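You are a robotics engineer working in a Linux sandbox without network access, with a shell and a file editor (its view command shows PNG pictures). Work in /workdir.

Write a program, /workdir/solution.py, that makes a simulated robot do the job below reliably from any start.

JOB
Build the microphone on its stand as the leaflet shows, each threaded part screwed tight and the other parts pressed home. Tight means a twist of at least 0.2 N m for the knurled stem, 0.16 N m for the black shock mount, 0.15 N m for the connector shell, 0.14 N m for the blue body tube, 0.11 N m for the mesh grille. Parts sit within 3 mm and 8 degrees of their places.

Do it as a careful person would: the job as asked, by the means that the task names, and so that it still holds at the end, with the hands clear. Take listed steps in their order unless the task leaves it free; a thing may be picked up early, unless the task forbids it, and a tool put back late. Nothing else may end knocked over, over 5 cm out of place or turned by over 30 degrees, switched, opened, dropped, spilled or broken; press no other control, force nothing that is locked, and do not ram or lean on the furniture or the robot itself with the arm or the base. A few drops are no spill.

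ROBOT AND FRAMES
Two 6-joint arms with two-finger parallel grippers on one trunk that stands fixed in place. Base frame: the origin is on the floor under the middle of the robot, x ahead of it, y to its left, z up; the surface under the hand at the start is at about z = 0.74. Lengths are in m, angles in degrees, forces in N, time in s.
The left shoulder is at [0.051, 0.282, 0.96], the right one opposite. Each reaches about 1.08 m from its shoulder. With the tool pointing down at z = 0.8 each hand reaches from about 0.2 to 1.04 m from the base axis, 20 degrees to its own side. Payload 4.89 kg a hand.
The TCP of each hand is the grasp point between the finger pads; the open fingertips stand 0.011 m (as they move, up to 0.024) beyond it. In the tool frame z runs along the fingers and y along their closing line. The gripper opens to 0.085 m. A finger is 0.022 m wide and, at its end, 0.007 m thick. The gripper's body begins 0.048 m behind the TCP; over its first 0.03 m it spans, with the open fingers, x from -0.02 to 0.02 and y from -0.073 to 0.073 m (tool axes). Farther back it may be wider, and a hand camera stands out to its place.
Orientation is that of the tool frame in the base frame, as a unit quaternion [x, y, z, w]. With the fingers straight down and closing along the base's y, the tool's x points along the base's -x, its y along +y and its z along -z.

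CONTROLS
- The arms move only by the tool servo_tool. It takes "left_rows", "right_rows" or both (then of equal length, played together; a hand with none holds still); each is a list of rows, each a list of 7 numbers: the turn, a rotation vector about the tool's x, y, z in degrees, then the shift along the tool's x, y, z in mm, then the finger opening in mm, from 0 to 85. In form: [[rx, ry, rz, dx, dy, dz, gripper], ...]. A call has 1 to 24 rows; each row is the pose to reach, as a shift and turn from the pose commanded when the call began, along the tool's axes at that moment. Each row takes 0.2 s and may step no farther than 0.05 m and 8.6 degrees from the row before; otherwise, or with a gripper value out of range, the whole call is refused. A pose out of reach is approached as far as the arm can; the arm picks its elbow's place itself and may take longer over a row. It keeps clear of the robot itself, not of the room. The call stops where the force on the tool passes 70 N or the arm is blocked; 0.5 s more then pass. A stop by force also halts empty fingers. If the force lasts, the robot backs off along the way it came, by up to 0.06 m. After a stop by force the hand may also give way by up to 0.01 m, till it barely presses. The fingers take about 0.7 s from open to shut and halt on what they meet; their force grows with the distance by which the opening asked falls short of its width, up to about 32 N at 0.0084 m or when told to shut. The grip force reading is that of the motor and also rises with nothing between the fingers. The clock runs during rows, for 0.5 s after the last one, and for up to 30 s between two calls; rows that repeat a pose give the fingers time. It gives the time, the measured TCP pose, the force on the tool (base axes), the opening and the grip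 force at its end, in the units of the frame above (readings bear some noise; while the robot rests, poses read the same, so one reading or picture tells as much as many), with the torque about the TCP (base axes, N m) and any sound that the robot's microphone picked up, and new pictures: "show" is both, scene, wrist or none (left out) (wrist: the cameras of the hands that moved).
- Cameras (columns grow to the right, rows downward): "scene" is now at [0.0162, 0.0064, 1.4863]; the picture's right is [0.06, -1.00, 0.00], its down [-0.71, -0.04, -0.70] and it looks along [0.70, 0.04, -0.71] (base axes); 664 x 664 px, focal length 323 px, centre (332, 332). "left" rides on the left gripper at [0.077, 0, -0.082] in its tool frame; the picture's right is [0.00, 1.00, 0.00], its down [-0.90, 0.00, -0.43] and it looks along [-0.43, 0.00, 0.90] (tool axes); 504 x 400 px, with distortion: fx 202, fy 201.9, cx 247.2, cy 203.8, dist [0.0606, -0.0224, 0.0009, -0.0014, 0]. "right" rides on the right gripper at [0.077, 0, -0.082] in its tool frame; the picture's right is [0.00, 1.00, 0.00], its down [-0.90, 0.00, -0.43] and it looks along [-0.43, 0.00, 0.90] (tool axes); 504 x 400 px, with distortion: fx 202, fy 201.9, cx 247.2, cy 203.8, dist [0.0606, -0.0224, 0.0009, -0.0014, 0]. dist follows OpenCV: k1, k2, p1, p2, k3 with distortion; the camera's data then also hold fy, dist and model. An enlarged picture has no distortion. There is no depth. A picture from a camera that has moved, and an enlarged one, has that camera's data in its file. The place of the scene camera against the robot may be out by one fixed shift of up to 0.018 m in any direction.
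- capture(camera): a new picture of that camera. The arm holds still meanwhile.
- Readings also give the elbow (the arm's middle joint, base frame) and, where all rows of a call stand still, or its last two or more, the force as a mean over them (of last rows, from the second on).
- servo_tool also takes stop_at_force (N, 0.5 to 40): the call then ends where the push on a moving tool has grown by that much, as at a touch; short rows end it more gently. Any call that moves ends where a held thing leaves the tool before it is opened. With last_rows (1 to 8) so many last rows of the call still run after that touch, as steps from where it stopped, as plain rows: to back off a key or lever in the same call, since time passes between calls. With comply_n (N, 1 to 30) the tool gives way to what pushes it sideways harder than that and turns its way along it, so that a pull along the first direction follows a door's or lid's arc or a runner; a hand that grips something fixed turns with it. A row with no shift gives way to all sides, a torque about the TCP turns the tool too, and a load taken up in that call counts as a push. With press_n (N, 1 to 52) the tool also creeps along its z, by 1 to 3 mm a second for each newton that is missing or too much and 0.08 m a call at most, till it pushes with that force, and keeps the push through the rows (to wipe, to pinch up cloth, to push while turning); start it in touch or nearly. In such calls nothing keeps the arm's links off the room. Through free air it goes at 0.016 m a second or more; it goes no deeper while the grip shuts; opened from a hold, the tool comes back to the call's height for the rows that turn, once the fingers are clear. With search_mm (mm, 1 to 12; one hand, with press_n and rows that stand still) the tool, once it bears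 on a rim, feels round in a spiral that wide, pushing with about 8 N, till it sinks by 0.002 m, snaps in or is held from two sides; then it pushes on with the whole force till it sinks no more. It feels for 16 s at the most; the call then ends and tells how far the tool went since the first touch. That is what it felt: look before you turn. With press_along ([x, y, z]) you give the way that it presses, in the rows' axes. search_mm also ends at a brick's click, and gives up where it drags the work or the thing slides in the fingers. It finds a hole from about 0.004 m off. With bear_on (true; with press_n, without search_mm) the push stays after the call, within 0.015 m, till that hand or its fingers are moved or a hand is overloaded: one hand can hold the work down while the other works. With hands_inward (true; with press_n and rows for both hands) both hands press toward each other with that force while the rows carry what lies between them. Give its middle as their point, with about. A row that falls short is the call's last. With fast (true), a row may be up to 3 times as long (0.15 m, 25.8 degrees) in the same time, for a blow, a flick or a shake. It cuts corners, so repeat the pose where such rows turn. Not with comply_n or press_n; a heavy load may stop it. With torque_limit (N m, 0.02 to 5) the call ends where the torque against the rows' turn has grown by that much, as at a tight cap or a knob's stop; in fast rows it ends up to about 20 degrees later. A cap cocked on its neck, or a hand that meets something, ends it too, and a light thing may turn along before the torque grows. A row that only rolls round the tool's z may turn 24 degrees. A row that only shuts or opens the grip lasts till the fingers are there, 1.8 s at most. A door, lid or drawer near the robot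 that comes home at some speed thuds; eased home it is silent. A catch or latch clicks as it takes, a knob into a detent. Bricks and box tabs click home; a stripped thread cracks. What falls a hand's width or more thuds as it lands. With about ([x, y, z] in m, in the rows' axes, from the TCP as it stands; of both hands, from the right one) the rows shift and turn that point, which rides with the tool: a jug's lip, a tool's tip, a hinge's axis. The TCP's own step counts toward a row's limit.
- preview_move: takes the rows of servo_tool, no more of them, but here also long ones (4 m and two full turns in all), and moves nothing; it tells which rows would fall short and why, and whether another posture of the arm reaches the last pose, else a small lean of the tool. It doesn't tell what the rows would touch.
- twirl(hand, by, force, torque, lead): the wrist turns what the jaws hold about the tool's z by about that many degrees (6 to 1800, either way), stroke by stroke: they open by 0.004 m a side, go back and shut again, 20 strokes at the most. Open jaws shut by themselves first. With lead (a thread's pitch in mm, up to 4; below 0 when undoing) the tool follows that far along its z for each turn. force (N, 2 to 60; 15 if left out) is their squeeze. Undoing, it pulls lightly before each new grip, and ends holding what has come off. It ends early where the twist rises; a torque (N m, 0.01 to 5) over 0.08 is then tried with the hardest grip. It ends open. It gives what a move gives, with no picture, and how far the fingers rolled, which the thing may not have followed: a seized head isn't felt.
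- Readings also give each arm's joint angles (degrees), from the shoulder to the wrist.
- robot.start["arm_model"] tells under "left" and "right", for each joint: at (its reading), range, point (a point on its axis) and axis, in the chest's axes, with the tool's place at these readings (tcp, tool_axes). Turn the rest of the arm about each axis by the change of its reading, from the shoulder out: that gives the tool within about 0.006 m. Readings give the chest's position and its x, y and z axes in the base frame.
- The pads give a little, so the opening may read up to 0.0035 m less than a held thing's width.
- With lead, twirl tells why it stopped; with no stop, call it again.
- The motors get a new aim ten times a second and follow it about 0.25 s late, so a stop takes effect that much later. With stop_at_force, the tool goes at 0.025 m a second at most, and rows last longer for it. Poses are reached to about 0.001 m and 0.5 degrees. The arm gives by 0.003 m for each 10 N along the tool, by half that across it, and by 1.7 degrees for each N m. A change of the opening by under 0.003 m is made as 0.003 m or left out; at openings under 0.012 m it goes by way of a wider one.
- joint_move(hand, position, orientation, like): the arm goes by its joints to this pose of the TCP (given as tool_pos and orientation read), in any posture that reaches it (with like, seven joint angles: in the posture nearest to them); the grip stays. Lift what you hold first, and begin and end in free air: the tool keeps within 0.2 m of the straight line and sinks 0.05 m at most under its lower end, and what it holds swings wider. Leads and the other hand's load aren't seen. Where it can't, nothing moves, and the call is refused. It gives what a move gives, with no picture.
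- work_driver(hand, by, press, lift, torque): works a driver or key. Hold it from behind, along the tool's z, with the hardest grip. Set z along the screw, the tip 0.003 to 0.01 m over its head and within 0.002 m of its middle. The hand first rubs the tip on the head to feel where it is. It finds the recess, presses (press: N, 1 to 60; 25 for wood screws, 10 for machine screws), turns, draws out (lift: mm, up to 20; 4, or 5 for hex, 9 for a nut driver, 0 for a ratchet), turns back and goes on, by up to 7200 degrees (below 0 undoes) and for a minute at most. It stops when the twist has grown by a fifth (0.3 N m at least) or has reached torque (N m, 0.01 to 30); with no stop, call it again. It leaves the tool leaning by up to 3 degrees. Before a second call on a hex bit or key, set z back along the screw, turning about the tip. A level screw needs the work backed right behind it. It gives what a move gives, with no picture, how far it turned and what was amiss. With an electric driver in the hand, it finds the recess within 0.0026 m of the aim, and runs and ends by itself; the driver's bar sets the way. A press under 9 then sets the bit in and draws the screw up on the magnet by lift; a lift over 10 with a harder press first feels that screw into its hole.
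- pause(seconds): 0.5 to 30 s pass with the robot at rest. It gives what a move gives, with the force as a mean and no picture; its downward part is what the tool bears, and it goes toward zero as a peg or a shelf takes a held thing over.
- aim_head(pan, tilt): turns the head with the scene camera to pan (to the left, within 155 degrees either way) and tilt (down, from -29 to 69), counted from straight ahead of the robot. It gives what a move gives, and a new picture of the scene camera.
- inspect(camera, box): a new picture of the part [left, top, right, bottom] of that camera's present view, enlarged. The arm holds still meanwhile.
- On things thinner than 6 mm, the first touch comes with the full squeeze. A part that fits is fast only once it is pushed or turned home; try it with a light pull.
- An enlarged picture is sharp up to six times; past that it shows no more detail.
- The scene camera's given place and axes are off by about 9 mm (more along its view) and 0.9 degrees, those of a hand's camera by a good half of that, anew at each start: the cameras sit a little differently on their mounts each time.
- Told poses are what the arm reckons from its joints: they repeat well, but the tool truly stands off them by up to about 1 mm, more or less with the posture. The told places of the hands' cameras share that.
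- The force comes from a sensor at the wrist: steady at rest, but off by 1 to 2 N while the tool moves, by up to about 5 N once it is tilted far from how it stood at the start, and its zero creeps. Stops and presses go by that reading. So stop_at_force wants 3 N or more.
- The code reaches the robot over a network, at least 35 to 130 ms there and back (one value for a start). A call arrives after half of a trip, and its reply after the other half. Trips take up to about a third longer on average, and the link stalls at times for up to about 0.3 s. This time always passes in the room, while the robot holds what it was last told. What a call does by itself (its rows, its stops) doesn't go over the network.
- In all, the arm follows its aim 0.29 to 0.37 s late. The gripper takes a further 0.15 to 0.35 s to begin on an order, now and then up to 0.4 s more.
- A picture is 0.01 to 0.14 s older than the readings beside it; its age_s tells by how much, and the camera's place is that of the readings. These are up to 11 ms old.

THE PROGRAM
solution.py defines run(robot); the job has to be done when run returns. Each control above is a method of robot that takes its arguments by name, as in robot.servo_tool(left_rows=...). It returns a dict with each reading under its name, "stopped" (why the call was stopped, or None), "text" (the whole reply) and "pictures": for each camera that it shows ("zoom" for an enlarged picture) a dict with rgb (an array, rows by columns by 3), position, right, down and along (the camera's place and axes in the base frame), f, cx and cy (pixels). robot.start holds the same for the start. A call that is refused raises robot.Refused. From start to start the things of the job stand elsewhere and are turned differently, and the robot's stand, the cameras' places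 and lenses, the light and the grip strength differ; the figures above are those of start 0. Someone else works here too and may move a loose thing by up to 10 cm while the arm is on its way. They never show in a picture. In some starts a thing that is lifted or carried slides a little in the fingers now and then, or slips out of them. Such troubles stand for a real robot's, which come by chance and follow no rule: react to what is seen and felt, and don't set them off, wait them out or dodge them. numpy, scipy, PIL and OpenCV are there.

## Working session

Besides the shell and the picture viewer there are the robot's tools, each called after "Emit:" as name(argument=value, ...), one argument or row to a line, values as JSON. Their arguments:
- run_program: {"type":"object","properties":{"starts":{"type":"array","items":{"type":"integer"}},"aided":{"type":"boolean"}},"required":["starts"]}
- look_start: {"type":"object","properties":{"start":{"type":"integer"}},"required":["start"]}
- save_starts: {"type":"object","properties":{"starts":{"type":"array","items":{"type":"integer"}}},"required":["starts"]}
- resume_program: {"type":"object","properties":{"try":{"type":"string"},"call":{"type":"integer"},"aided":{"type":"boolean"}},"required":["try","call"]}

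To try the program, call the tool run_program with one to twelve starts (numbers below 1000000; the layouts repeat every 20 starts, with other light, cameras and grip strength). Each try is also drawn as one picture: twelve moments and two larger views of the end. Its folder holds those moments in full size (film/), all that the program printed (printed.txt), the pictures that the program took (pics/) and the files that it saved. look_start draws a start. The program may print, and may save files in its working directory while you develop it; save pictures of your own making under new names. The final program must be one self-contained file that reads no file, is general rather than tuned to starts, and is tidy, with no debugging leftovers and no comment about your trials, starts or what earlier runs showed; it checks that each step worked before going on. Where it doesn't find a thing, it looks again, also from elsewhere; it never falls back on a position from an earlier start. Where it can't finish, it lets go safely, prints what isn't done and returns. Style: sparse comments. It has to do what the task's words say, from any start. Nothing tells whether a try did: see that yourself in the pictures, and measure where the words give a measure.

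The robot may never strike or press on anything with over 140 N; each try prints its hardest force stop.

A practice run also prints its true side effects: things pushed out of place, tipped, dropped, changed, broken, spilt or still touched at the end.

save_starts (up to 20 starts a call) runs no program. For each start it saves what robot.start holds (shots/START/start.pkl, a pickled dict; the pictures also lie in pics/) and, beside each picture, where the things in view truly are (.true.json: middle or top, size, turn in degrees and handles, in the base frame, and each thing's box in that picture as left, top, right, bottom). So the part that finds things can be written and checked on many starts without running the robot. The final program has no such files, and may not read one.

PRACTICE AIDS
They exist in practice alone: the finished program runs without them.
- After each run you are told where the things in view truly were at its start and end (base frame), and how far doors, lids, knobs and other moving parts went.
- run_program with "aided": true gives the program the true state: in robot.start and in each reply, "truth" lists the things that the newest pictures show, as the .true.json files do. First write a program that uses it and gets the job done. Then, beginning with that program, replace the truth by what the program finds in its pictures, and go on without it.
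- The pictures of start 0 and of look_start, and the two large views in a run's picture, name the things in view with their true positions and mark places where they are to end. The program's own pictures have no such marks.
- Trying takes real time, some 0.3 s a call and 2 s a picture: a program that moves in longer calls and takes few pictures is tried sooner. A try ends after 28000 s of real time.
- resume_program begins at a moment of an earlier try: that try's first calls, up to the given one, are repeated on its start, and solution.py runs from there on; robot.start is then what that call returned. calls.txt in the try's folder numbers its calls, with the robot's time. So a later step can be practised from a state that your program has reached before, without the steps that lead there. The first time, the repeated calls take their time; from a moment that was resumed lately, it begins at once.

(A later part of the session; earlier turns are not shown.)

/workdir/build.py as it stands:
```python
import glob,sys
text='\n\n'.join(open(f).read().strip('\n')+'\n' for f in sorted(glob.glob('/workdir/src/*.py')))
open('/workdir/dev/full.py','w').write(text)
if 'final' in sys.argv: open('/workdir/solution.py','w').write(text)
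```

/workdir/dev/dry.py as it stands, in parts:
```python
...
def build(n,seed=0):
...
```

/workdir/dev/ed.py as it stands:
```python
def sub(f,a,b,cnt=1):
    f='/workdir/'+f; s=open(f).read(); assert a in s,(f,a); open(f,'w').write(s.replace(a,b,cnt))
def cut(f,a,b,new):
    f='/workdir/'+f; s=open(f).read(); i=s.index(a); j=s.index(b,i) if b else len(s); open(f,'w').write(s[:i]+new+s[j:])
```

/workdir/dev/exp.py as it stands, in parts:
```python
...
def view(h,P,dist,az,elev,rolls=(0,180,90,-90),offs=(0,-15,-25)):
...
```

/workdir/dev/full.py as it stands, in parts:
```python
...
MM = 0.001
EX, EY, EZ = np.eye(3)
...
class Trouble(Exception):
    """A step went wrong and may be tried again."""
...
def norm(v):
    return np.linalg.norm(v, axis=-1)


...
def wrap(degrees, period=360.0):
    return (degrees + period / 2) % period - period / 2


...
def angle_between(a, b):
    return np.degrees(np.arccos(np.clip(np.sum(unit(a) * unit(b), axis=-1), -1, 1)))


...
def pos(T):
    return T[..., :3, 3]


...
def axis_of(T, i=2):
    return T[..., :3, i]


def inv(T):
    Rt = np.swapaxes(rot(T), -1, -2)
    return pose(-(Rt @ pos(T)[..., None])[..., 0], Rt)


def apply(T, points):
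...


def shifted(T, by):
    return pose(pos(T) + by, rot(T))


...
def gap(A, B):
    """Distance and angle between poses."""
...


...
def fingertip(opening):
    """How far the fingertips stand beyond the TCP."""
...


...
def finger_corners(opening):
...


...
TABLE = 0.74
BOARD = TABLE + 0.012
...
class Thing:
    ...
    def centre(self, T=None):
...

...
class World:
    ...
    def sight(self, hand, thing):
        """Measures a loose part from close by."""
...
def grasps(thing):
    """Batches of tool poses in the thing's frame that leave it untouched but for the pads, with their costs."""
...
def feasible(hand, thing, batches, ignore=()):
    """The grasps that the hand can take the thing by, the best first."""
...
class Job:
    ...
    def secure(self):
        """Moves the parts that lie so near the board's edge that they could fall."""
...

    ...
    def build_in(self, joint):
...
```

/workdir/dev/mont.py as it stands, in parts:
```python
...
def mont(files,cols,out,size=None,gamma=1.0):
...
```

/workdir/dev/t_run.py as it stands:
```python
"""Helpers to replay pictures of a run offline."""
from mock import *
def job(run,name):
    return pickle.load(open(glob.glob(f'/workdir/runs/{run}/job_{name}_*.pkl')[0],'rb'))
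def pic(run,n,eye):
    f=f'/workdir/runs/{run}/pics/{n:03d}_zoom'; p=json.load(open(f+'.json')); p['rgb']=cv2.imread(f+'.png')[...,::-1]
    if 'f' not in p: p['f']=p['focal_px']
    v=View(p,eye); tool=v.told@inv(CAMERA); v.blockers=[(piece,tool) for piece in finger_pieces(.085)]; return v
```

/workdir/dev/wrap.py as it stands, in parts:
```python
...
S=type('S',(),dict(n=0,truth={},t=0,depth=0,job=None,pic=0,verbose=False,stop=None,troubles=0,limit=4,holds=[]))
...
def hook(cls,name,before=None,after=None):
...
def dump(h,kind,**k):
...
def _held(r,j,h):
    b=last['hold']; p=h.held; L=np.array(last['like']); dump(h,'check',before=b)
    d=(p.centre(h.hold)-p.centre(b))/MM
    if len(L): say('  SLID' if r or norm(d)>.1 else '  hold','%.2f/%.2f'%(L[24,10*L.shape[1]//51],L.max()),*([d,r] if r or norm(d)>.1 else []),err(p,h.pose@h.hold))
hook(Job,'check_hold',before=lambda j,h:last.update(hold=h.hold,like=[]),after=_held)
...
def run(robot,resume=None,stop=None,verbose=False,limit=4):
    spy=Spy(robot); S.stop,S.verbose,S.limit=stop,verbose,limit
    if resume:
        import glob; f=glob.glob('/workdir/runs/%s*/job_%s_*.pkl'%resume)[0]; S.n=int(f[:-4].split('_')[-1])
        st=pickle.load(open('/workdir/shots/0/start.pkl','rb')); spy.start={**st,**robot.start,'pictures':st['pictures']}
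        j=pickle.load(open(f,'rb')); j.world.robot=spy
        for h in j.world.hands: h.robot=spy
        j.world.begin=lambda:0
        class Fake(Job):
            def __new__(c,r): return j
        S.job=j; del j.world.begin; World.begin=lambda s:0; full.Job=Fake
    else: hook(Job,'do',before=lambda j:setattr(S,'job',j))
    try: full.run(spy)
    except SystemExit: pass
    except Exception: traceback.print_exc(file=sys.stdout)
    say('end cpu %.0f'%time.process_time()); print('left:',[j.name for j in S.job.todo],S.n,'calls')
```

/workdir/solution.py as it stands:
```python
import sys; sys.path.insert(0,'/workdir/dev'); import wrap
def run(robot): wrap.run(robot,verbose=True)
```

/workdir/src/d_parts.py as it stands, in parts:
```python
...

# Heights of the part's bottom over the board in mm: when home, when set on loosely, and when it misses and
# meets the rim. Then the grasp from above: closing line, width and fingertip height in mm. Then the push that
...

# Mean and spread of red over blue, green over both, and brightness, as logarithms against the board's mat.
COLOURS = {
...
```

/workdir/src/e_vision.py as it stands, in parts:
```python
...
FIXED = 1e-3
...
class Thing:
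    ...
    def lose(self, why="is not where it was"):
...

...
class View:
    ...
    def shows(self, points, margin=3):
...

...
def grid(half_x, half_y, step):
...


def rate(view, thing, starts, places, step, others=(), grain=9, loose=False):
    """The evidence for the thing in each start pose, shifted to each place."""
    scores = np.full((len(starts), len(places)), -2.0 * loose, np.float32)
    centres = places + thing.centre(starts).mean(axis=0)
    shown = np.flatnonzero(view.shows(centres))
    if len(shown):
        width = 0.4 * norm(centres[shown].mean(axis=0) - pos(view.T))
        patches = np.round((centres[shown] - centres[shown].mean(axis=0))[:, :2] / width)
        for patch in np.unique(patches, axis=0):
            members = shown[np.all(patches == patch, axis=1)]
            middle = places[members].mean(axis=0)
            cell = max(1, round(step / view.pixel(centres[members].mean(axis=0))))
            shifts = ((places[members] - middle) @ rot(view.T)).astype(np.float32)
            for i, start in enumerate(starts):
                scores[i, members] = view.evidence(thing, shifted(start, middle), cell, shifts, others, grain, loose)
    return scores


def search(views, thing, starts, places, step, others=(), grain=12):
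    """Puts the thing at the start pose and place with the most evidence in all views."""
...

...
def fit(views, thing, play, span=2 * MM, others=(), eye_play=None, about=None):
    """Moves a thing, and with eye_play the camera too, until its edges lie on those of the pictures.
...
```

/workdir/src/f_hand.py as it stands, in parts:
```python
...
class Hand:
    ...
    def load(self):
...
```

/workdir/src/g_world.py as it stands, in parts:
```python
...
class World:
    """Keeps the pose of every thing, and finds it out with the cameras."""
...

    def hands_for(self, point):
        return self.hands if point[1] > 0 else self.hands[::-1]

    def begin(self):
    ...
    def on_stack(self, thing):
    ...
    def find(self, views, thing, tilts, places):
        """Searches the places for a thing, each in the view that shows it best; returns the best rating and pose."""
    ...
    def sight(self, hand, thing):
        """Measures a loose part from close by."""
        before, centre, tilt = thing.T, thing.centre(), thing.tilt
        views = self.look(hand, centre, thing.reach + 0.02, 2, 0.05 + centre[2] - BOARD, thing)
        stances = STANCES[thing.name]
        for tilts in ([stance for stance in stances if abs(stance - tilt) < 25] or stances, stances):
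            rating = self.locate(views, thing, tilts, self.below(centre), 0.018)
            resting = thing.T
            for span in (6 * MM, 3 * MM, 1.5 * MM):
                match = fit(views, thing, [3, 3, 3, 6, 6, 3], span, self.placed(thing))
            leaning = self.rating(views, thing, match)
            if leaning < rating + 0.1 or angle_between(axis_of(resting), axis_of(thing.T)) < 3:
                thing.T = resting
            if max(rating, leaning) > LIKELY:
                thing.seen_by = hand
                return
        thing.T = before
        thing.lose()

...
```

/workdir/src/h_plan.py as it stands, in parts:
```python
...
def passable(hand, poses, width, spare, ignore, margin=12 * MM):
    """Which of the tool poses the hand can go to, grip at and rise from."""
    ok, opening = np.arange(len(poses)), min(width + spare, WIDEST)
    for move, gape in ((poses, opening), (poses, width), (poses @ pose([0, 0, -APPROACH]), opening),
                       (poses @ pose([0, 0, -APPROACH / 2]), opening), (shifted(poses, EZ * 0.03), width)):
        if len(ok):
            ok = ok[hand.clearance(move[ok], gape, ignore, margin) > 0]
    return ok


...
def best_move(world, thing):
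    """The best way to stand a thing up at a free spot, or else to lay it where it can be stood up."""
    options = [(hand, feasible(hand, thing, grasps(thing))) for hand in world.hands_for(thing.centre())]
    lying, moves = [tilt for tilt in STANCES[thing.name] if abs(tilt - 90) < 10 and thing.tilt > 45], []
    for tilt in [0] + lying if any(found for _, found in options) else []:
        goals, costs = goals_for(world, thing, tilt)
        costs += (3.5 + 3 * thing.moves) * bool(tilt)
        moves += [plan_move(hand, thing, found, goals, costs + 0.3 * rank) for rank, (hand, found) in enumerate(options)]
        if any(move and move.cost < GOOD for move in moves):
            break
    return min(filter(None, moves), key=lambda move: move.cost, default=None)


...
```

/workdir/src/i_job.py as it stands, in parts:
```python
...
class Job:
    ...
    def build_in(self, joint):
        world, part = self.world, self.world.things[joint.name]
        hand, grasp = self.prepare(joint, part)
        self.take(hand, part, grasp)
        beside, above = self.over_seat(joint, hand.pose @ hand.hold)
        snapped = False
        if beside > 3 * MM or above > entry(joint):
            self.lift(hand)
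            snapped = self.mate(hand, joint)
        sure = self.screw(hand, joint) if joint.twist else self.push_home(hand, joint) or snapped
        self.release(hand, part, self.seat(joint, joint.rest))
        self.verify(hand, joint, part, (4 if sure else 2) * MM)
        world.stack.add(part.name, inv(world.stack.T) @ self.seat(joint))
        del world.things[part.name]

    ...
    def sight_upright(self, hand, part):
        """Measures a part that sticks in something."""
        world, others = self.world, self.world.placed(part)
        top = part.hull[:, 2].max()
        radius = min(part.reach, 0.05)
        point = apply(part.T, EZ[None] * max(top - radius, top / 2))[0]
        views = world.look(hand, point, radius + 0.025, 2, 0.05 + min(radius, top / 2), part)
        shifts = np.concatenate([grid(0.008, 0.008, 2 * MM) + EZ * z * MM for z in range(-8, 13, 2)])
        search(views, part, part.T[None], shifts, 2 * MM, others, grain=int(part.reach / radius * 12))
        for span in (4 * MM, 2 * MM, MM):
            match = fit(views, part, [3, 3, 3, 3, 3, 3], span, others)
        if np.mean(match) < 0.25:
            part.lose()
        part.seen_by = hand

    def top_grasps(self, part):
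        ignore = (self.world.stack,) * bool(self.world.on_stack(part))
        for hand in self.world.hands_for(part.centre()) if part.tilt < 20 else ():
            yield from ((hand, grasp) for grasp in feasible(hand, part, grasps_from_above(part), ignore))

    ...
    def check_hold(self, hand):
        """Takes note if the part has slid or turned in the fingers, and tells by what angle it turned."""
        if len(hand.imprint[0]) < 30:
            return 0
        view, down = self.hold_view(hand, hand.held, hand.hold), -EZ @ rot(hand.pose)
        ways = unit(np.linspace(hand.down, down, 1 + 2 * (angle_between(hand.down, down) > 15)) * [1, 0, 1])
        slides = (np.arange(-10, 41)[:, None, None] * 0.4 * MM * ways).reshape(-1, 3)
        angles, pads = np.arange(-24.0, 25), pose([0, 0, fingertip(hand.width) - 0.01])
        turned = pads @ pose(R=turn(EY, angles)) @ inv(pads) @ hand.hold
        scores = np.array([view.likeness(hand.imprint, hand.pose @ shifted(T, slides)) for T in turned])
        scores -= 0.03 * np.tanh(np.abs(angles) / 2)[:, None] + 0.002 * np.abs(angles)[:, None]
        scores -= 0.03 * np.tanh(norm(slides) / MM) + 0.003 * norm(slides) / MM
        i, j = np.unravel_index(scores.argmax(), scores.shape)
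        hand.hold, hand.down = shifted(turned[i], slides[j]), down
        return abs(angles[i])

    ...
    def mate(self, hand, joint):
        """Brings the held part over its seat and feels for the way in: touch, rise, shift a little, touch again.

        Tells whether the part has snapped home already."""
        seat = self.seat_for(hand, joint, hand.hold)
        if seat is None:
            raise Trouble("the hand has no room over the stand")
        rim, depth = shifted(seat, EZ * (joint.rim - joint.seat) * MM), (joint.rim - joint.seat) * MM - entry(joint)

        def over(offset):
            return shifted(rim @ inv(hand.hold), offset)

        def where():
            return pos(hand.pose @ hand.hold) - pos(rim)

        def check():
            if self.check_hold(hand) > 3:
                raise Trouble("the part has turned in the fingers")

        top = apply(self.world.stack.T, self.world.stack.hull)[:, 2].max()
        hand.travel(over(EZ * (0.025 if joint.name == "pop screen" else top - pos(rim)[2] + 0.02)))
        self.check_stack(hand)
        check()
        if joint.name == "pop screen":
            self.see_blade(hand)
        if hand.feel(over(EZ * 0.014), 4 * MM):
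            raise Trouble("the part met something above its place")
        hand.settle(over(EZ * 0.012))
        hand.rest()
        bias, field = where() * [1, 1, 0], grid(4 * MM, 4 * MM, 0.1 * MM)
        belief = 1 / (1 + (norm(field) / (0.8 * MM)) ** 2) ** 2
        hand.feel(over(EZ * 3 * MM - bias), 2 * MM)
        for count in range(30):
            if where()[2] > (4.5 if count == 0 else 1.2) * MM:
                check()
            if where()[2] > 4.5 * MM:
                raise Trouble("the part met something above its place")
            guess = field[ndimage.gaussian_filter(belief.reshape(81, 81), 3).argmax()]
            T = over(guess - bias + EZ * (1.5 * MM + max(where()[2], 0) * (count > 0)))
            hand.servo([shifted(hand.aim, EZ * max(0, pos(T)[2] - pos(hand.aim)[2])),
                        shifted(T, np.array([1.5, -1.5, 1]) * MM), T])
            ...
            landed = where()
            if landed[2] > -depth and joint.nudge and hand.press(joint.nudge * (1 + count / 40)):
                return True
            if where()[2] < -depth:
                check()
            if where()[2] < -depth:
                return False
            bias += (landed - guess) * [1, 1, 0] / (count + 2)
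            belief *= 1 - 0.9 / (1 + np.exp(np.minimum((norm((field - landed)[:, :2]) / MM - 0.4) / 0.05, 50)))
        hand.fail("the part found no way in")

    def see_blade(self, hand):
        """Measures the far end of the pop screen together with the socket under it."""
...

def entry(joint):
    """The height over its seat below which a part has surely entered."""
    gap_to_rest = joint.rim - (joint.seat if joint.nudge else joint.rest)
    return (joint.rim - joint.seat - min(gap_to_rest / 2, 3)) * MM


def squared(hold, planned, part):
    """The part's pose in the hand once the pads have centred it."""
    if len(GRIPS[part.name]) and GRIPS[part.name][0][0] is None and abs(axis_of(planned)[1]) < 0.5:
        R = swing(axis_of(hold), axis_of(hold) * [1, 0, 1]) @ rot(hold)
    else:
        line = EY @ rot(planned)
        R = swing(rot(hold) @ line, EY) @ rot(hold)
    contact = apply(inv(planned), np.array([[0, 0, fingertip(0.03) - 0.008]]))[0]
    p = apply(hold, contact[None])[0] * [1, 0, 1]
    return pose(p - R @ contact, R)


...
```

View /tmp/m.png

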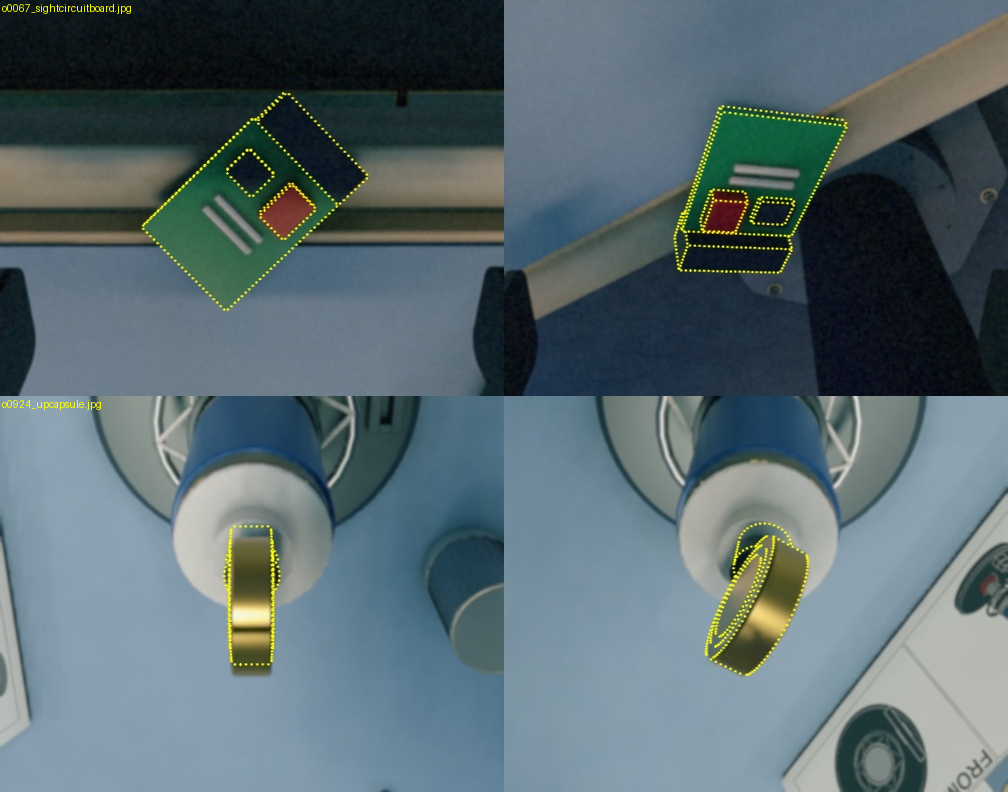

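```bash
cd /workdir; ls runs/050_start3/pics | head -30; grep -n "circuit" runs/044_start2/log.txt | head; cat > dev/t_lean.py <<'EOF'
from t_run import *
j=job('050_start3','damper'); W=j.world; h=W.hands[1]; th=W.things['circuit board']
ns=sorted(int(f.split('/')[-1][:3]) for f in glob.glob('/workdir/runs/050_start3/pics/*_zoom.png')); print(ns[:30])
EOF
cd dev; OMP_NUM_THREADS=1 python t_lean.py; sed -n 55,80p ../runs/050_start3/calls.txt | cut -c1-200
```

```text
000_left.json
000_left.png
000_right.json
000_right.png
000_scene.json
000_scene.png
004_scene.json
004_scene.png
005_scene.json
005_scene.png
006_zoom.json
006_zoom.png
007_zoom.json
007_zoom.png
008_zoom.json
008_zoom.png
009_zoom.json
009_zoom.png
010_zoom.json
010_zoom.png
011_zoom.json
011_zoom.png
015_zoom.json
015_zoom.png
021_zoom.json
021_zoom.png
025_zoom.json
025_zoom.png
031_zoom.json
031_zoom.png
[6, 7, 8, 9, 10, 11, 15, 21, 25, 31, 34, 40, 42, 48, 53, 57, 62, 66, 71, 74, 78, 82, 87, 102, 103, 104, 105, 106, 107, 111]
55 113.7 s inspect
56 118.3 s pause
57 118.5 s inspect
58 151.4 s servo_tool
59 152.6 s pause
60 152.7 s inspect
61 162.8 s servo_tool
62 163.9 s pause
63 164.0 s inspect
64 168.9 s servo_tool
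65 171.9 s servo_tool
66 173.1 s pause
67 173.2 s inspect
68 178.4 s servo_tool
69 179.5 s pause
70 180.5 s servo_tool
71 183.7 s servo_tool
72 184.8 s pause
73 186.2 s servo_tool
74 187.3 s servo_tool
75 190.5 s servo_tool
76 195.7 s servo_tool
77 200.5 s servo_tool
78 201.7 s servo_tool
79 201.8 s capture
80 201.9 s inspectgrep: runs/044_start2/log.txt: No such file or directory
```

```bash
cd /workdir; cat > dev/t_lean.py <<'EOF'
from t_run import *
import full
j=job('050_start3','damper'); W=j.world; h=W.hands[1]; th=W.things['circuit board']
views=[pic('050_start3',n,h.eye) for n in (82,87)]
W.look=lambda *a,**k:views
W.sight(h,th); print(pos(th.T),th.tilt,'roll',np.degrees(np.arcsin(axis_of(th.T,0)[2])))
print((apply(th.T,np.array([[x,y,z] for x in(-14,14) for y in(-5.5,5.5) for z in (0,10)])*MM)[:,2]-TABLE)/MM)
print((apply(th.T,np.array([[x,0,z] for x in(-15,15) for z in (10,24,34,49)])*MM)[:,2]-BOARD)/MM)
pickle.dump(th.T,open('/tmp/lean3.pkl','wb'))
for hand in W.hands:
    print(hand.name)
    for g in feasible(hand,th,grasps(th))[:12]:
        T=th.T@g.T; loc=inv(g.T); 
        print('  w%.0f cost %.1f'%(g.width/MM,g.cost),'lean %.0f'%angle_between(axis_of(T),-EZ),'tips over board',(apply(T,finger_corners(g.width))[:,2].min()-BOARD)/MM, 'tip in part',apply(g.T,np.array([[0,0,fingertip(g.width)]]))[0]/MM)
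EOF
cd dev; OMP_NUM_THREADS=1 python t_lean.py; ls ../runs/044_start2 | head; python mont.py ../shots/2/pics/000_scene.png ../shots/3/pics/000_scene.png -c 2
```

```text
[ 0.412 -0.058  0.745] 76.00000145939246 roll 1.8867580514879493e-06
[-0.     2.419 10.673 13.092 -0.     2.419 10.673 13.092]
[-4.244 -0.857  1.562  5.191 -4.244 -0.857  1.562  5.191]
left
  w30 cost 2.3 lean 6 tips over board 1.233553640807683 tip in part [-0.     0.558 35.158]
  w30 cost 2.4 lean 4 tips over board 1.3128783431417546 tip in part [ 0.    -3.938 51.937]
  w30 cost 2.4 lean 16 tips over board 0.8889319210231283 tip in part [-0.     2.085 35.389]
  w30 cost 2.5 lean 14 tips over board 0.9506355857628046 tip in part [ 0.  -2.5 52.5]
  w30 cost 2.5 lean 4 tips over board 1.3128783431417546 tip in part [-0.    -3.938 51.937]
  w30 cost 2.5 lean 6 tips over board 1.233553640807683 tip in part [ 0.     0.558 35.158]
  w30 cost 2.6 lean 14 tips over board 0.9506355857628046 tip in part [-0.  -2.5 52.5]
  w30 cost 2.6 lean 16 tips over board 0.8889319210231283 tip in part [ 0.     2.085 35.389]
  w49 cost 3.8 lean 14 tips over board -10.903535988815104 tip in part [-8.5 -2.5 24.5]
  w49 cost 3.8 lean 14 tips over board -10.903535429002686 tip in part [ 8.5 -2.5 24.5]
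  w49 cost 3.8 lean 14 tips over board -10.903535429002686 tip in part [ 8.5 -2.5 24.5]
  w49 cost 3.8 lean 14 tips over board -10.903535988815104 tip in part [-8.5 -2.5 24.5]
right
  w30 cost 2.3 lean 4 tips over board 1.3128783431417546 tip in part [ 0.    -3.938 51.937]
  w30 cost 2.3 lean 6 tips over board 1.233553640807683 tip in part [-0.     0.558 35.158]
  w30 cost 2.4 lean 14 tips over board 0.9506355857628046 tip in part [ 0.  -2.5 52.5]
  w30 cost 2.4 lean 16 tips over board 0.8889319210231283 tip in part [-0.     2.085 35.389]
  w30 cost 2.4 lean 4 tips over board 1.3128783431417546 tip in part [-0.    -3.938 51.937]
  w30 cost 2.5 lean 6 tips over board 1.233553640807683 tip in part [ 0.     0.558 35.158]
  w30 cost 2.5 lean 14 tips over board 0.9506355857628046 tip in part [-0.  -2.5 52.5]
  w30 cost 2.6 lean 16 tips over board 0.8889319210231283 tip in part [ 0.     2.085 35.389]
  w49 cost 3.7 lean 14 tips over board -10.903535429002686 tip in part [ 8.5 -2.5 24.5]
  w49 cost 3.7 lean 14 tips over board -10.903535988815104 tip in part [-8.5 -2.5 24.5]
  w49 cost 3.8 lean 17 tips over board -11.28790806319202 tip in part [-8.805 -0.986 24.5  ]
  w49 cost 3.8 lean 17 tips over board -11.287908196750074 tip in part [ 8.805 -0.986 24.5  ]
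calls.txt
film
film.png
pics
printed.txt
solution.py
```

```bash
cd /workdir; cp -r src old/src4; cd dev; python - <<'EOF'
from ed import *
sub('src/g_world.py',"angle_between(axis_of(resting), axis_of(thing.T)) < 3:","gap(resting, thing.T)[1] < 3:")
EOF
cd ..; python build.py; cd dev; OMP_NUM_THREADS=1 python t_lean.py
```

```text
[ 0.413 -0.058  0.744] 76.47133976003981 roll 14.960499101047542
[-4.621 -2.281  5.69   8.03   2.608  4.947 12.919 15.258]
[-9.384 -6.109 -3.77  -0.261 -1.639  1.636  3.975  7.484]
left
  w30 cost 3.2 lean 16 tips over board -8.35973898318021 tip in part [-0.     0.558 25.158]
  w30 cost 3.2 lean 15 tips over board -9.433421583359802 tip in part [ 0.    -0.986 25.195]
  w30 cost 3.2 lean 16 tips over board -8.35973898318021 tip in part [ 0.     0.558 25.158]
  w30 cost 3.3 lean 22 tips over board -8.692790007382433 tip in part [-0.     2.085 25.389]
  w30 cost 3.4 lean 22 tips over board -8.692790007382433 tip in part [ 0.     2.085 25.389]
right
  w30 cost 3.1 lean 15 tips over board -9.433421583359802 tip in part [ 0.    -0.986 25.195]
  w30 cost 3.1 lean 16 tips over board -8.35973898318021 tip in part [-0.     0.558 25.158]
  w30 cost 3.2 lean 22 tips over board -8.692790007382433 tip in part [-0.     2.085 25.389]
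  w30 cost 3.3 lean 15 tips over board -9.433421583359802 tip in part [-0.    -0.986 25.195]
  w30 cost 3.3 lean 16 tips over board -8.35973898318021 tip in part [ 0.     0.558 25.158]
  w30 cost 3.4 lean 22 tips over board -8.692790007382433 tip in part [ 0.     2.085 25.389]
  w30 cost 4.4 lean 46 tips over board -6.781597493689007 tip in part [-0.     2.085 52.611]
  w30 cost 4.5 lean 46 tips over board -6.781597493689007 tip in part [ 0.     2.085 52.611]
```

```bash
cd /workdir; python - <<'EOF'
import glob,json
L=[l.split() for l in open('runs/050_start5/calls.txt')]
ins=[int(l[0]) for l in L if l[0].isdigit() and l[3]=='inspect']
z=sorted(glob.glob('runs/050_start5/pics/*_zoom.png'),key=lambda f:int(f.split('/')[-1].split('_')[0]))
print(len(ins),len(z))
sel=[f for n,f in zip(ins,z) if 178<=n<=209]; print([(n,f[-12:]) for n,f in zip(ins,z) if 178<=n<=209])
import sys; sys.path.insert(0,'dev'); from mont import mont
mont(sel[1:3]+sel[-2:],2,'/tmp/m.png')
EOF
```

```text
215 215
[(180, '214_zoom.png'), (183, '218_zoom.png'), (187, '222_zoom.png'), (190, '225_zoom.png'), (191, '226_zoom.png'), (192, '227_zoom.png'), (193, '228_zoom.png'), (194, '229_zoom.png'), (195, '230_zoom.png'), (198, '233_zoom.png'), (202, '238_zoom.png'), (205, '241_zoom.png'), (209, '245_zoom.png')]
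```

View /tmp/m.png

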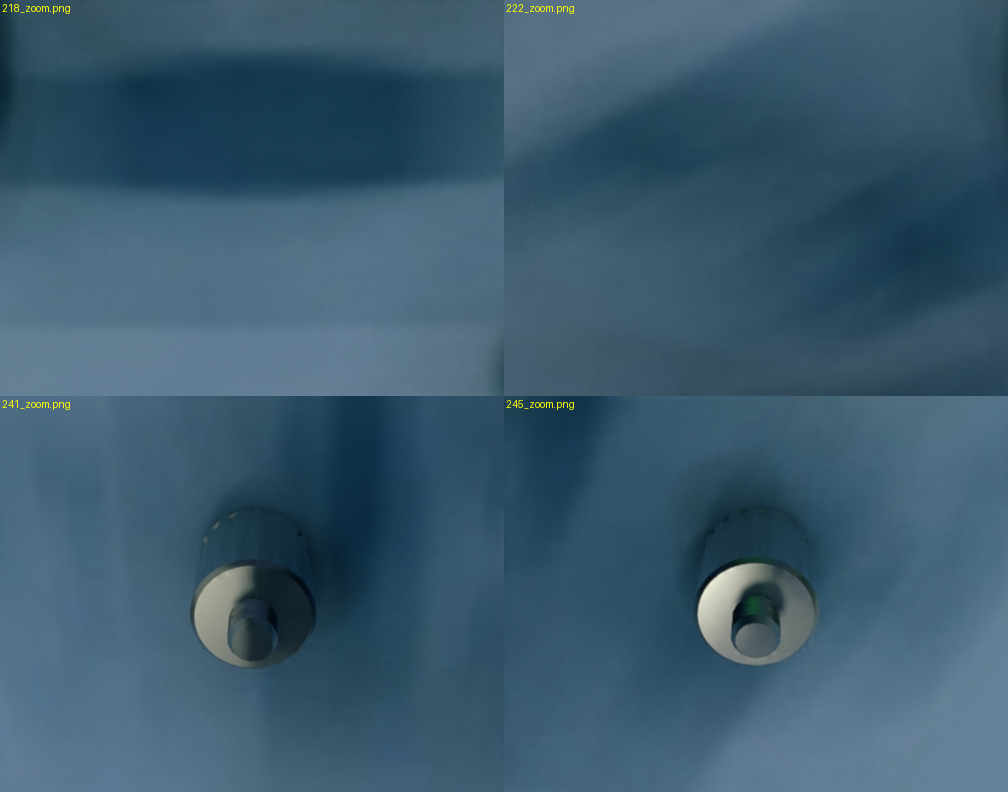

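```bash
cd /workdir/dev; python - <<'EOF'
from ed import *
sub('src/e_vision.py',"""    shown = np.flatnonzero(view.shows(centres))
""","""    shown = np.flatnonzero(view.shows(centres) | (norm(np.ptp(places, axis=0)) < thing.reach))
""")
cut('src/d_parts.py',"# Heights of the part's bottom","# Mean and spread",'''# Heights of the part's bottom over the board in mm: when home, when set on loosely, when it has surely entered,
# and when it misses and meets the rim. Then the grasp from above: closing line, width and fingertip height in mm.
# Then the push that gets it to enter and the one that gets it home (N), or the twist that makes it tight (N m).
Joint = namedtuple("Joint", "name seat rest inside rim line width tips nudge push twist keyed", defaults=(0, 0, 0, False))
JOINTS = [
    Joint("damper", 21, 21, 38, 41, None, 42, 1.8, nudge=8, push=14),
    Joint("stem", 30.5, 33.5, 38, 41, None, 26, 7, twist=0.42),
    Joint("mount", 58.7, 61.7, 65, 68, None, 55, 21, twist=0.45),
    Joint("shell", 74, 77, 86, 89, None, 48, 16, twist=0.5),
    Joint("transformer", 109.3, 117, 114, 117, None, 34, 3, nudge=20, push=26, keyed=True),
    Joint("circuit board", 125.7, 133, 130, 133, EY, 2, 35, nudge=20, push=26, keyed=True),
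    Joint("tube", 102, 105, 106.8, 108.5, None, 47.8, 58, twist=0.36),
    Joint("deck", 183, 184.5, 186.5, 188.5, None, 22, 9.8, push=26),
    Joint("capsule", 203, 211, 208, 211, EY, 9, 18, nudge=13, push=20, keyed=True),
    Joint("grille", 181.5, 184.5, 187.2, 192.3, None, 50.3, 45, twist=0.3),
    Joint("pop screen", 23, 24.5, 33, 37, EY, 11.6, 228, push=20, keyed=True),
]

''')
f='src/i_job.py'
cut(f,"def entry(joint):","def squared","")
sub(f,"above > entry(joint):","above > (joint.inside - joint.seat) * MM:")
sub(f,"(joint.rim - joint.seat) * MM - entry(joint)","(joint.rim - joint.inside) * MM")
cut(f,"        shifts = np.concatenate([grid(0.008","        part.seen_by = hand",'''        start, found = part.T, []
        for aside, lean in ((0, FIXED), (8, 3))[not world.on_stack(part):]:
            shifts = np.concatenate([grid(aside * MM, aside * MM, 2 * MM) + EZ * z * MM for z in range(-8, 13, 2)])
            search(views, part, start[None], shifts, 2 * MM, others, grain=int(part.reach / radius * 12))
            for span in (4 * MM, 2 * MM, MM):
                match = fit(views, part, [0.5 + aside / 3] * 2 + [3, lean, lean, 3], span, others)
            found.append((np.mean(match) + 0.1 * (aside == 0), part.T))
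        match, part.T = max(found, key=lambda find: find[0])
        if match < 0.3:
            part.lose()
''')
sub(f,"np.arange(-24.0, 25), pose","2.4 * np.sinh(np.linspace(-3, 3, 41)), pose")
sub(f,"scores -= 0.03 * np.tanh(np.abs(angles) / 2)[:, None] + 0.002","scores -= 0.05 * np.tanh(2 * np.abs(angles))[:, None] + 0.002")
sub(f,'''        def check():
            if self.check_hold(hand) > 3:
                raise Trouble("the part has turned in the fingers")
''','''        def check():
            if joint.name == "pop screen":
                self.see_blade(hand)
            elif self.check_hold(hand) > 3:
                raise Trouble("the part has turned in the fingers")
''')
sub(f,'''        check()
        if joint.name == "pop screen":
            self.see_blade(hand)
''','''        if joint.name == "pop screen":
            self.check_hold(hand)
        check()
''')
sub(f,"for count in range(30):","for count in range(45):")
sub(f,'''            belief *= 1 - 0.9 / (1 + np.exp(np.minimum((norm((field - landed)[:, :2]) / MM - 0.4) / 0.05, 50)))
''','''            away = norm((field - landed)[:, :2]) / MM
            belief *= 1 - 0.9 / (1 + np.exp(np.minimum((away - 0.4) / 0.05, 50)))
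            if landed[2] < -2.2 * MM:
                belief *= 0.1 + np.exp(-(away / 0.7) ** 2)
''')
sub('dev/wrap.py',"L[24,10*L.shape[1]//51]","L[20,10*L.shape[1]//51]")
EOF
cd ..; python build.py; cd dev; cat t_dbg.py; cat why.py; OMP_NUM_THREADS=1 python dry.py 25 39
```

```text
from why import *
_route=Hand.route
def route(h,B,*a):
    r=_route(h,B,*a)
    if r is None and 'look' not in [f.name for f in __import__('traceback').extract_stack()][-3:]:
        for T in (h.aim,B): print('  end',pos(T),'lean %d'%angle_between(axis_of(T),-EZ),'room %.1f'%(h.clearance(T[None])[0]/MM),*why(h,T,h.opening,()))
        best=[]
        for i,legs in enumerate(h._routes(h.aim,B,100)):
            p=np.concatenate(legs); c=h.clearance(p); j=np.abs(np.diff(h.chain.inverse(p)[0],axis=0)).max()
            if j<25: best.append((c.min(),i,c))
        best.sort(key=lambda b:-b[0])
        for b in best[:2]: print('  ',b[1],(b[2]/MM).astype(int).tolist()[:25],(b[2]/MM).astype(int).tolist()[-25:])
    return r
Hand.route=route
_sf=Job.seat_for
def sf(j,h,joint,hold):
    r=_sf(j,h,joint,hold)
    if r is None:
        for a in (0,180): print('  seat',joint.name,h.name,*why(h,j.seat(joint)@pose(R=turn(EZ,a))@inv(hold),joint.width*MM+.02,(j.world.stack,j.world.things[joint.name])))
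    return r
Job.seat_for=sf
for n in map(int,sys.argv[1:]):
    j=build(n%20,n//20); print(n); dry.out=[]
    try:
        for joint in JOINTS:
            j.secure()
            if joint.name=='pop screen':
                p=j.world.things[joint.name]
                for h in j.world.hands:
                    for T in grasps_from_above(p)[0][0]: print('  pop',h.name,*why(h,p.T@T,.02,(p,)))
            j.build_in(joint)
    except Trouble as e:
        print(joint.name,e); th=j.world.things[joint.name]
        if 'get at' in str(e):
            sheet([topview(j.world)],1)
            for h in j.world.hands:
              for T,w,c in grasps(th):
                for t in T:
                    P=th.T@t
                    if abs(axis_of(P,1)[2])<.1 and j.world.height(apply(P,finger_corners(w)),.7*MM).min()>0 and angle_between(axis_of(P),-EZ)<65 and sum(why(h,P,w+.006,(th,))[0].values())>-25: print(' ',h.name,int(w/MM),int(angle_between(axis_of(P),-EZ)),*why(h,P,w+.006,(th,)))
from dry import *
import dry; dry.out=[]
def why(h,T,opening,ignore):
    W=h.world; q,slack=h.chain.inverse(T); r={'slack':slack*.01,'corner':W.height(apply(T,finger_corners(opening)),.7*MM).min()}
    named={'trunk':TRUNK,'room':[s.at(W.bench.T) for s in SURROUNDINGS],'leaflet':[W.bench.solids[1].at(W.bench.T)],'pegs':[s.at(W.bench.T) for s in W.bench.solids[2:]],**{t.name:[s.at(t.T) for s in t.solids] for t in W.known(ignore)}}
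    for nm,b,m in (('hand',hand_balls(opening),.003),('arm',None,.012),('fing',finger_balls(opening),0)):
        c,rad=h.chain.balls(q) if b is None else (apply(T,b[:,:3]),b[:,3]); rad=rad+m
        r[nm+'-ground']=W.height(c,rad).min()
        for k,S in named.items(): r[nm+'-'+k]=min((s.distance(c)-rad-SKIN).min() for s in S)
        r[nm+'-other']=min((norm(c-b[:3])-rad-b[3]-.01).min() for b in h.other.parked)
    return {k:int(v/MM) for k,v in r.items() if v<0},q.astype(int)
25 gril^r(2.7 39>50 w50) stem^l(3.1 39>50 w26) circ~r(6.0 18>18 w30) circ^r(4.0 41>50 w30) tube^r(2.5 39>50 w47) FAIL capsule: the capsule can't be got ready ['prepare'] 153s 5992 rows
39 stem^l(3.1 40>49 w26) circ~r(8.9 18>18 w30) FAIL circuit board: the right hand has no free way ['prepare', 'co', 'carry_out', 'put_down', 'travel'] 20s 1714 rows
```

```bash
cd /workdir/dev; python - <<'EOF'
from ed import *
sub('src/e_vision.py',"(norm(np.ptp(places, axis=0)) < thing.reach))","(not loose))")
EOF
cd ..; python build.py; cd dev; cat > t_25.py <<'EOF'
from why import *
j=build(5,1)
_c=Job.carry_out
def c(j,m):
    print('  move',m.thing.name,m.hand.name,'%.1f'%m.cost,'seen',m.thing.seen_by and m.thing.seen_by.name,flush=True); _c(j,m)
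Job.carry_out=c
try:
    for joint in JOINTS: j.secure(); j.build_in(joint)
except Trouble as e: print(e)
EOF
OMP_NUM_THREADS=1 timeout 100 python t_25.py & OMP_NUM_THREADS=1 python t_dbg.py 39; wait
```

```text
  move grille right 2.6 seen None
  move grille right 2.7 seen right
  move stem left 3.1 seen left
39
  end [ 0.45  -0.403  0.81 ] lean 18 room 2.8 {} [ -16    9  151  178   92 -173]
  end [ 0.429 -0.09   0.805] lean 18 room 20.0 {} [  29   20  134  171   95 -161]
   111 [0, -1, -3, -3, -1, 1, 4, 8, 8, 7, 16, 13, 10, 7, 4, 2, 0, -2, -3, -3, -3, -2, 0, 1, 3] [20, 20, 20, 20, 20, 20, 20, 20, 20, 20, 20, 20, 20, 20, 20, 20, 20, 20, 20, 20, 20, 20, 20, 20, 20]
   56 [0, -3, -5, -6, -6, -4, -1, 1, 5, 9, 10, 8, 7, 5, 4, 3, 3, 4, 5, 6, 8, 11, 14, 17, 20] [20, 20, 20, 20, 20, 20, 20, 20, 20, 20, 20, 20, 20, 20, 20, 20, 20, 20, 20, 20, 20, 20, 20, 20, 20]
circuit board the right hand has no free way
  move circuit board right 6.0 seen right
  move circuit board right 4.0 seen right
  move tube right 2.5 seen right
  move capsule left 4.8 seen right
  move capsule right 4.8 seen left
  move capsule left 4.8 seen right
  move capsule right 4.8 seen left
  move capsule left 4.8 seen right
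  move capsule right 4.8 seen left
  move capsule left 4.8 seen right
  move capsule right 4.8 seen left
  move capsule left 4.8 seen right
  move capsule right 4.8 seen left
```

```bash
cd /workdir/dev; python - <<'EOF'
from ed import *
sub('src/g_world.py','''    def hands_for(self, point):
        return self.hands if point[1] > 0 else self.hands[::-1]
''','''    def hands_for(self, point, first=None):
        return sorted(self.hands, key=lambda hand: (hand is not first, -point[1] * hand.chain.mirror[1]))
''')
sub('src/h_plan.py',"for hand in world.hands_for(thing.centre())]","for hand in world.hands_for(thing.centre(), thing.seen_by)]")
sub('src/h_plan.py',"costs + 0.3 * rank)","costs + 0.5 * rank)")
sub('src/h_plan.py',"(shifted(poses, EZ * 0.03), width)):","(shifted(poses, EZ * 0.03), width),\n                       (shifted(poses, EZ * 0.065), width)):")
sub('src/i_job.py',"self.world.hands_for(part.centre()) if part.tilt","self.world.hands_for(part.centre(), part.seen_by) if part.tilt")
EOF
cd ..; python build.py; cd dev; (OMP_NUM_THREADS=1 python dry.py 25 > /tmp/d1 &  OMP_NUM_THREADS=1 python dry.py 39 19 > /tmp/d2; wait); cat /tmp/d1 /tmp/d2; ls ../runs/050_start18/*.pkl ../runs/050_start5/*.pkl
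```

```text
25 gril^r(2.7 39>50 w50) stem^l(3.1 39>50 w26) circ~r(6.0 18>18 w30) circ^r(4.0 41>50 w30) tube^r(2.5 39>50 w47) caps~r(4.7 4>4 w32) caps^r(4.3 45>50 w32) 61s 4920 rows
39 stem^l(3.1 40>49 w26) tube^r(2.5 40>49 w47) circ^r(4.2 41>50 w30) caps^r(4.2 45>50 w32) gril^r(2.7 39>50 w50) 71s 4540 rows
19 stem^l(3.1 40>49 w26) circ~r(9.8 10>10 w49) circ^r(4.0 41>50 w30) tube^r(2.5 40>49 w47) caps^r(4.5 44>52 w32) gril^r(2.7 49>40 w50) 64s 4776 rows
../runs/050_start18/holds.pkl
../runs/050_start18/job_capsule_869.pkl
../runs/050_start18/job_circuitboard_569.pkl
../runs/050_start18/job_damper_62.pkl
../runs/050_start18/job_deck_818.pkl
../runs/050_start18/job_grille_985.pkl
../runs/050_start18/job_mount_328.pkl
../runs/050_start18/job_popscreen_1200.pkl
../runs/050_start18/job_shell_417.pkl
../runs/050_start18/job_stem_140.pkl
../runs/050_start18/job_transformer_506.pkl
../runs/050_start18/job_tube_687.pkl
../runs/050_start5/holds.pkl
../runs/050_start5/job_capsule_806.pkl
../runs/050_start5/job_circuitboard_524.pkl
../runs/050_start5/job_damper_63.pkl
../runs/050_start5/job_deck_753.pkl
../runs/050_start5/job_grille_1192.pkl
../runs/050_start5/job_mount_284.pkl
../runs/050_start5/job_popscreen_1281.pkl
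../runs/050_start5/job_shell_373.pkl
../runs/050_start5/job_stem_146.pkl
../runs/050_start5/job_transformer_462.pkl
../runs/050_start5/job_tube_637.pkl
```

```bash
cd /workdir/dev; python - <<'EOF'
from ed import *
sub('dev/wrap.py',"j=pickle.load(open(f,'rb')); j.world.robot=spy","j=pickle.load(open(f,'rb')); j.world.robot=spy; j.todo=[J for J in JOINTS if J.name in [t[0] for t in j.todo]]")
EOF
cat > ../solution.py <<'EOF'
import sys; sys.path.insert(0,'/workdir/dev'); import wrap
def run(robot): wrap.run(robot,resume=('050_start18','popscreen'),limit=1)
EOF
sed -n 1198,1202p ../runs/050_start18/calls.txt; OMP_NUM_THREADS=1 python -c "
from t_run import *
j=job('050_start18','popscreen'); print(j.todo)"
```

```text
1198 2548.2 s servo_tool
1199 2549.3 s pause
1200 2549.3 s inspect
1201 2550.8 s servo_tool
1202 2551.9 s pause
[Joint(name='pop screen', seat=23, rest=24.5, inside=37, rim=array([0., 1., 0.]), line=11.6, width=228, tips=0, nudge=20, push=0, twist=True, keyed=False)]
```

Emit:
resume_program(
  try="050_start18",
  call=1200,
  aided=true,
)

```text
start 18: the program ran to its end; ended at 2549 s after 0 calls; force stops 0; side effects: none; picture: runs/051_start18/film.png
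truly, at the start (base frame, m): heavy round stand foot middle [0.584, -0.002, 0.772], turned -90.0 degrees; red rubber damper middle [0.401, -0.035, 0.757], turned 9.0 degrees; knurled stem middle [0.562, 0.279, 0.765], turned -149.0 degrees; black shock mount middle [0.478, 0.254, 0.767], turned -167.0 degrees; connector shell middle [0.496, 0.352, 0.774], turned 5.0 degrees; copper output transformer middle [0.61, 0.348, 0.764], turned 25.0 degrees; green circuit board middle [0.425, -0.35, 0.757], turned -72.0 degrees; blue body tube middle [0.578, -0.161, 0.776], turned 96.0 degrees; cream capsule deck middle [0.719, -0.333, 0.766], turned -37.0 degrees; gold microphone capsule middle [0.58, -0.308, 0.758], turned 107.0 degrees; mesh grille middle [0.632, -0.365, 0.777], turned -175.0 degrees; pop screen middle [0.467, -0.301, 0.878], turned -90.0 degrees; microphone work board middle [0.659, -0.002, 0.754], turned -90.0 degrees; microphone leaflet middle [0.82, -0.003, 0.885], turned -90.0 degrees
truly, at the end (base frame, m): heavy round stand foot middle [0.584, -0.002, 0.772], turned -90.0 degrees; red rubber damper middle [0.584, -0.002, 0.777], turned -5.0 degrees; knurled stem middle [0.584, -0.002, 0.801], turned 81.0 degrees; black shock mount middle [0.584, -0.002, 0.826], turned -156.0 degrees; connector shell middle [0.584, -0.002, 0.847], turned 3.0 degrees; copper output transformer middle [0.584, -0.002, 0.873], turned -91.0 degrees; green circuit board middle [0.584, -0.002, 0.902], turned 89.0 degrees; blue body tube middle [0.584, -0.002, 0.897], turned -149.0 degrees; cream capsule deck middle [0.584, -0.002, 0.949], turned -8.0 degrees; gold microphone capsule middle [0.584, -0.002, 0.976], turned -91.0 degrees; mesh grille middle [0.584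, -0.002, 0.969], turned -49.0 degrees; pop screen middle [0.467, -0.301, 0.878], turned -90.0 degrees; microphone leaflet middle [0.82, -0.003, 0.885], turned -90.0 degrees; microphone work board middle [0.659, -0.002, 0.754], turned -90.0 degrees
Traceback (most recent call last):
  File "/workdir/dev/wrap.py", line 108, in run
    try: full.run(spy)
         ~~~~~~~~^^^^^
  File "/workdir/dev/full.py", line 1918, in run
    job.do()
    ~~~~~~^^
  File "/workdir/dev/full.py", line 1540, in do
    self.insist(self.todo[0])
    ~~~~~~~~~~~^^^^^^^^^^^^^^
  File "/workdir/dev/wrap.py", line 40, in g
    if before: before(*a,**k)
               ~~~~~~^^^^^^^^
  File "/workdir/dev/wrap.py", line 70, in _save
    pickle.dump(j,open('job_%s_%d.pkl'%(joint.name.replace(' ',''),S.n),'wb'))
    ~~~~~~~~~~~^^^^^^^^^^^^^^^^^^^^^^^^^^^^^^^^^^^^^^^^^^^^^^^^^^^^^^^^^^^^^^^
_pickle.PicklingError: Can't pickle <class 'full.Job'>: it's not the same object as full.Job
left: ['pop screen'] 1200 calls
```

```bash
cd /workdir/dev; python - <<'EOF'
from ed import *
cut('dev/wrap.py',"        j.world.begin=lambda:0","    else: hook(Job,'do'","""        S.job=j; World.begin=lambda s:0; Job.__init__=lambda s,r:(s.__dict__.update(j.__dict__),setattr(S,'job',s))[0]
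""")
EOF
tail -15 wrap.py
```

```text
    if force==3.5 and h.held: j=S.job; say('  hop',(pos(h.pose@h.hold)-pos(j.seat(j.todo[0],j.todo[0].rim)))/MM,'S' if r else '',h.read('force'))
hook(Hand,'touch',after=_touch)
def run(robot,resume=None,stop=None,verbose=False,limit=4):
    spy=Spy(robot); S.stop,S.verbose,S.limit=stop,verbose,limit
    if resume:
        import glob; f=glob.glob('/workdir/runs/%s*/job_%s_*.pkl'%resume)[0]; S.n=int(f[:-4].split('_')[-1])
        st=pickle.load(open('/workdir/shots/0/start.pkl','rb')); spy.start={**st,**robot.start,'pictures':st['pictures']}
        j=pickle.load(open(f,'rb')); j.world.robot=spy; j.todo=[J for J in JOINTS if J.name in [t[0] for t in j.todo]]
        for h in j.world.hands: h.robot=spy
        S.job=j; World.begin=lambda s:0; Job.__init__=lambda s,r:(s.__dict__.update(j.__dict__),setattr(S,'job',s))[0]
    else: hook(Job,'do',before=lambda j:setattr(S,'job',j))
    try: full.run(spy)
    except SystemExit: pass
    except Exception: traceback.print_exc(file=sys.stdout)
    say('end cpu %.0f'%time.process_time()); print('left:',[j.name for j in S.job.todo],S.n,'calls')
```

Emit:
resume_program(
  try="050_start18",
  call=1200,
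  aided=true,
)

```text
start 18: the program ran to its end; ended at 2689 s after 74 calls; force stops 0; side effects: none; picture: runs/052_start18/film.png
truly, at the start (base frame, m): heavy round stand foot middle [0.584, -0.002, 0.772], turned -90.0 degrees; red rubber damper middle [0.401, -0.035, 0.757], turned 9.0 degrees; knurled stem middle [0.562, 0.279, 0.765], turned -149.0 degrees; black shock mount middle [0.478, 0.254, 0.767], turned -167.0 degrees; connector shell middle [0.496, 0.352, 0.774], turned 5.0 degrees; copper output transformer middle [0.61, 0.348, 0.764], turned 25.0 degrees; green circuit board middle [0.425, -0.35, 0.757], turned -72.0 degrees; blue body tube middle [0.578, -0.161, 0.776], turned 96.0 degrees; cream capsule deck middle [0.719, -0.333, 0.766], turned -37.0 degrees; gold microphone capsule middle [0.58, -0.308, 0.758], turned 107.0 degrees; mesh grille middle [0.632, -0.365, 0.777], turned -175.0 degrees; pop screen middle [0.467, -0.301, 0.878], turned -90.0 degrees; microphone work board middle [0.659, -0.002, 0.754], turned -90.0 degrees; microphone leaflet middle [0.82, -0.003, 0.885], turned -90.0 degrees
truly, at the end (base frame, m): heavy round stand foot middle [0.584, -0.002, 0.772], turned -90.0 degrees; red rubber damper middle [0.584, -0.002, 0.777], turned -5.0 degrees; knurled stem middle [0.584, -0.002, 0.801], turned 81.0 degrees; black shock mount middle [0.584, -0.002, 0.826], turned -156.0 degrees; connector shell middle [0.584, -0.002, 0.847], turned 3.0 degrees; blue body tube middle [0.584, -0.002, 0.897], turned -149.0 degrees; mesh grille middle [0.584, -0.002, 0.969], turned -49.0 degrees; pop screen middle [0.522, -0.001, 0.898], turned -90.0 degrees
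left: [] 1274 calls
```

```bash
cd /workdir/runs; cat 052_start18/log.txt | cut -c1-200
```

```text
1200     0 ===== pop screen cpu 0
1207  2561 stack right m[0.6  0.65] err [0.92 0.7 ] yaw -0.3
1207  2561 foot right err [0.92 0.7 ] yaw -0.3
1213  2574 stack right m[0.45 0.46] err [0.99 1.41] yaw -0.2
1220  2589 upright pop screen m[0.52 0.6 ] err [ 1.07  0.06 -0.43] tilt 0/0 yaw -0.0 over seat [305.59 -21.3 ]
1228  2601 took pop screen w11.6 f 37.7 marks 531 err [ 1.32  0.06 -0.43] tilt 0/0 yaw -0.2
1232  2608   hover m[0.68] [-0.05 -0.01 -0.  ]
1234  2610   hold 0.70/0.71 err [ 1.22  0.06 -0.33] tilt 0/0 yaw -0.2
1236  2611   blade m[0.55] [-1.01 -0.05 -0.01]
1244  2623   hop [ 0.31 -0.54 -1.5 ] S [ 1.  -0.9  0.8]
1246  2628   hop [-0.35  0.02 -1.4 ] S [ 0.3 -1.2  0.2]
1248  2633   hop [ 0.31  0.66 -1.3 ] S [ 0.7 -0.7  0.8]
1250  2638   hop [ 0.21 -0.24 -1.6 ] S [ 0.7 -1.   0.1]
1252  2643   hop [-0.45 -0.29 -1.4 ] S [ 0.7 -1.5  0. ]
1254  2648   hop [-0.79  0.66 -1.2 ] S [ 1.1 -0.9 -0.5]
1256  2653   hop [-0.05  0.32 -1.6 ] S [ 0.6 -1.6  0.4]
1258  2660   hop [ 0.91  0.06 -5.3 ]  [ 0.9 -1.9 -0.8]
1260  2661   blade m[0.55] [-0.4  -0.82 -0.01]
1262  2666  . servo {'press_n': 20} ['heard: snap']  z274.6 F [-1.2, -2.8, 19.8] tz -0.02 j6 -60.2 w11.6
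1273  2685 upright pop screen m[0.84 0.78] err [0.59 0.39 0.97] tilt 0/0 yaw 0.1 over seat [0.43 0.09]
1274  2689 end cpu 6
```

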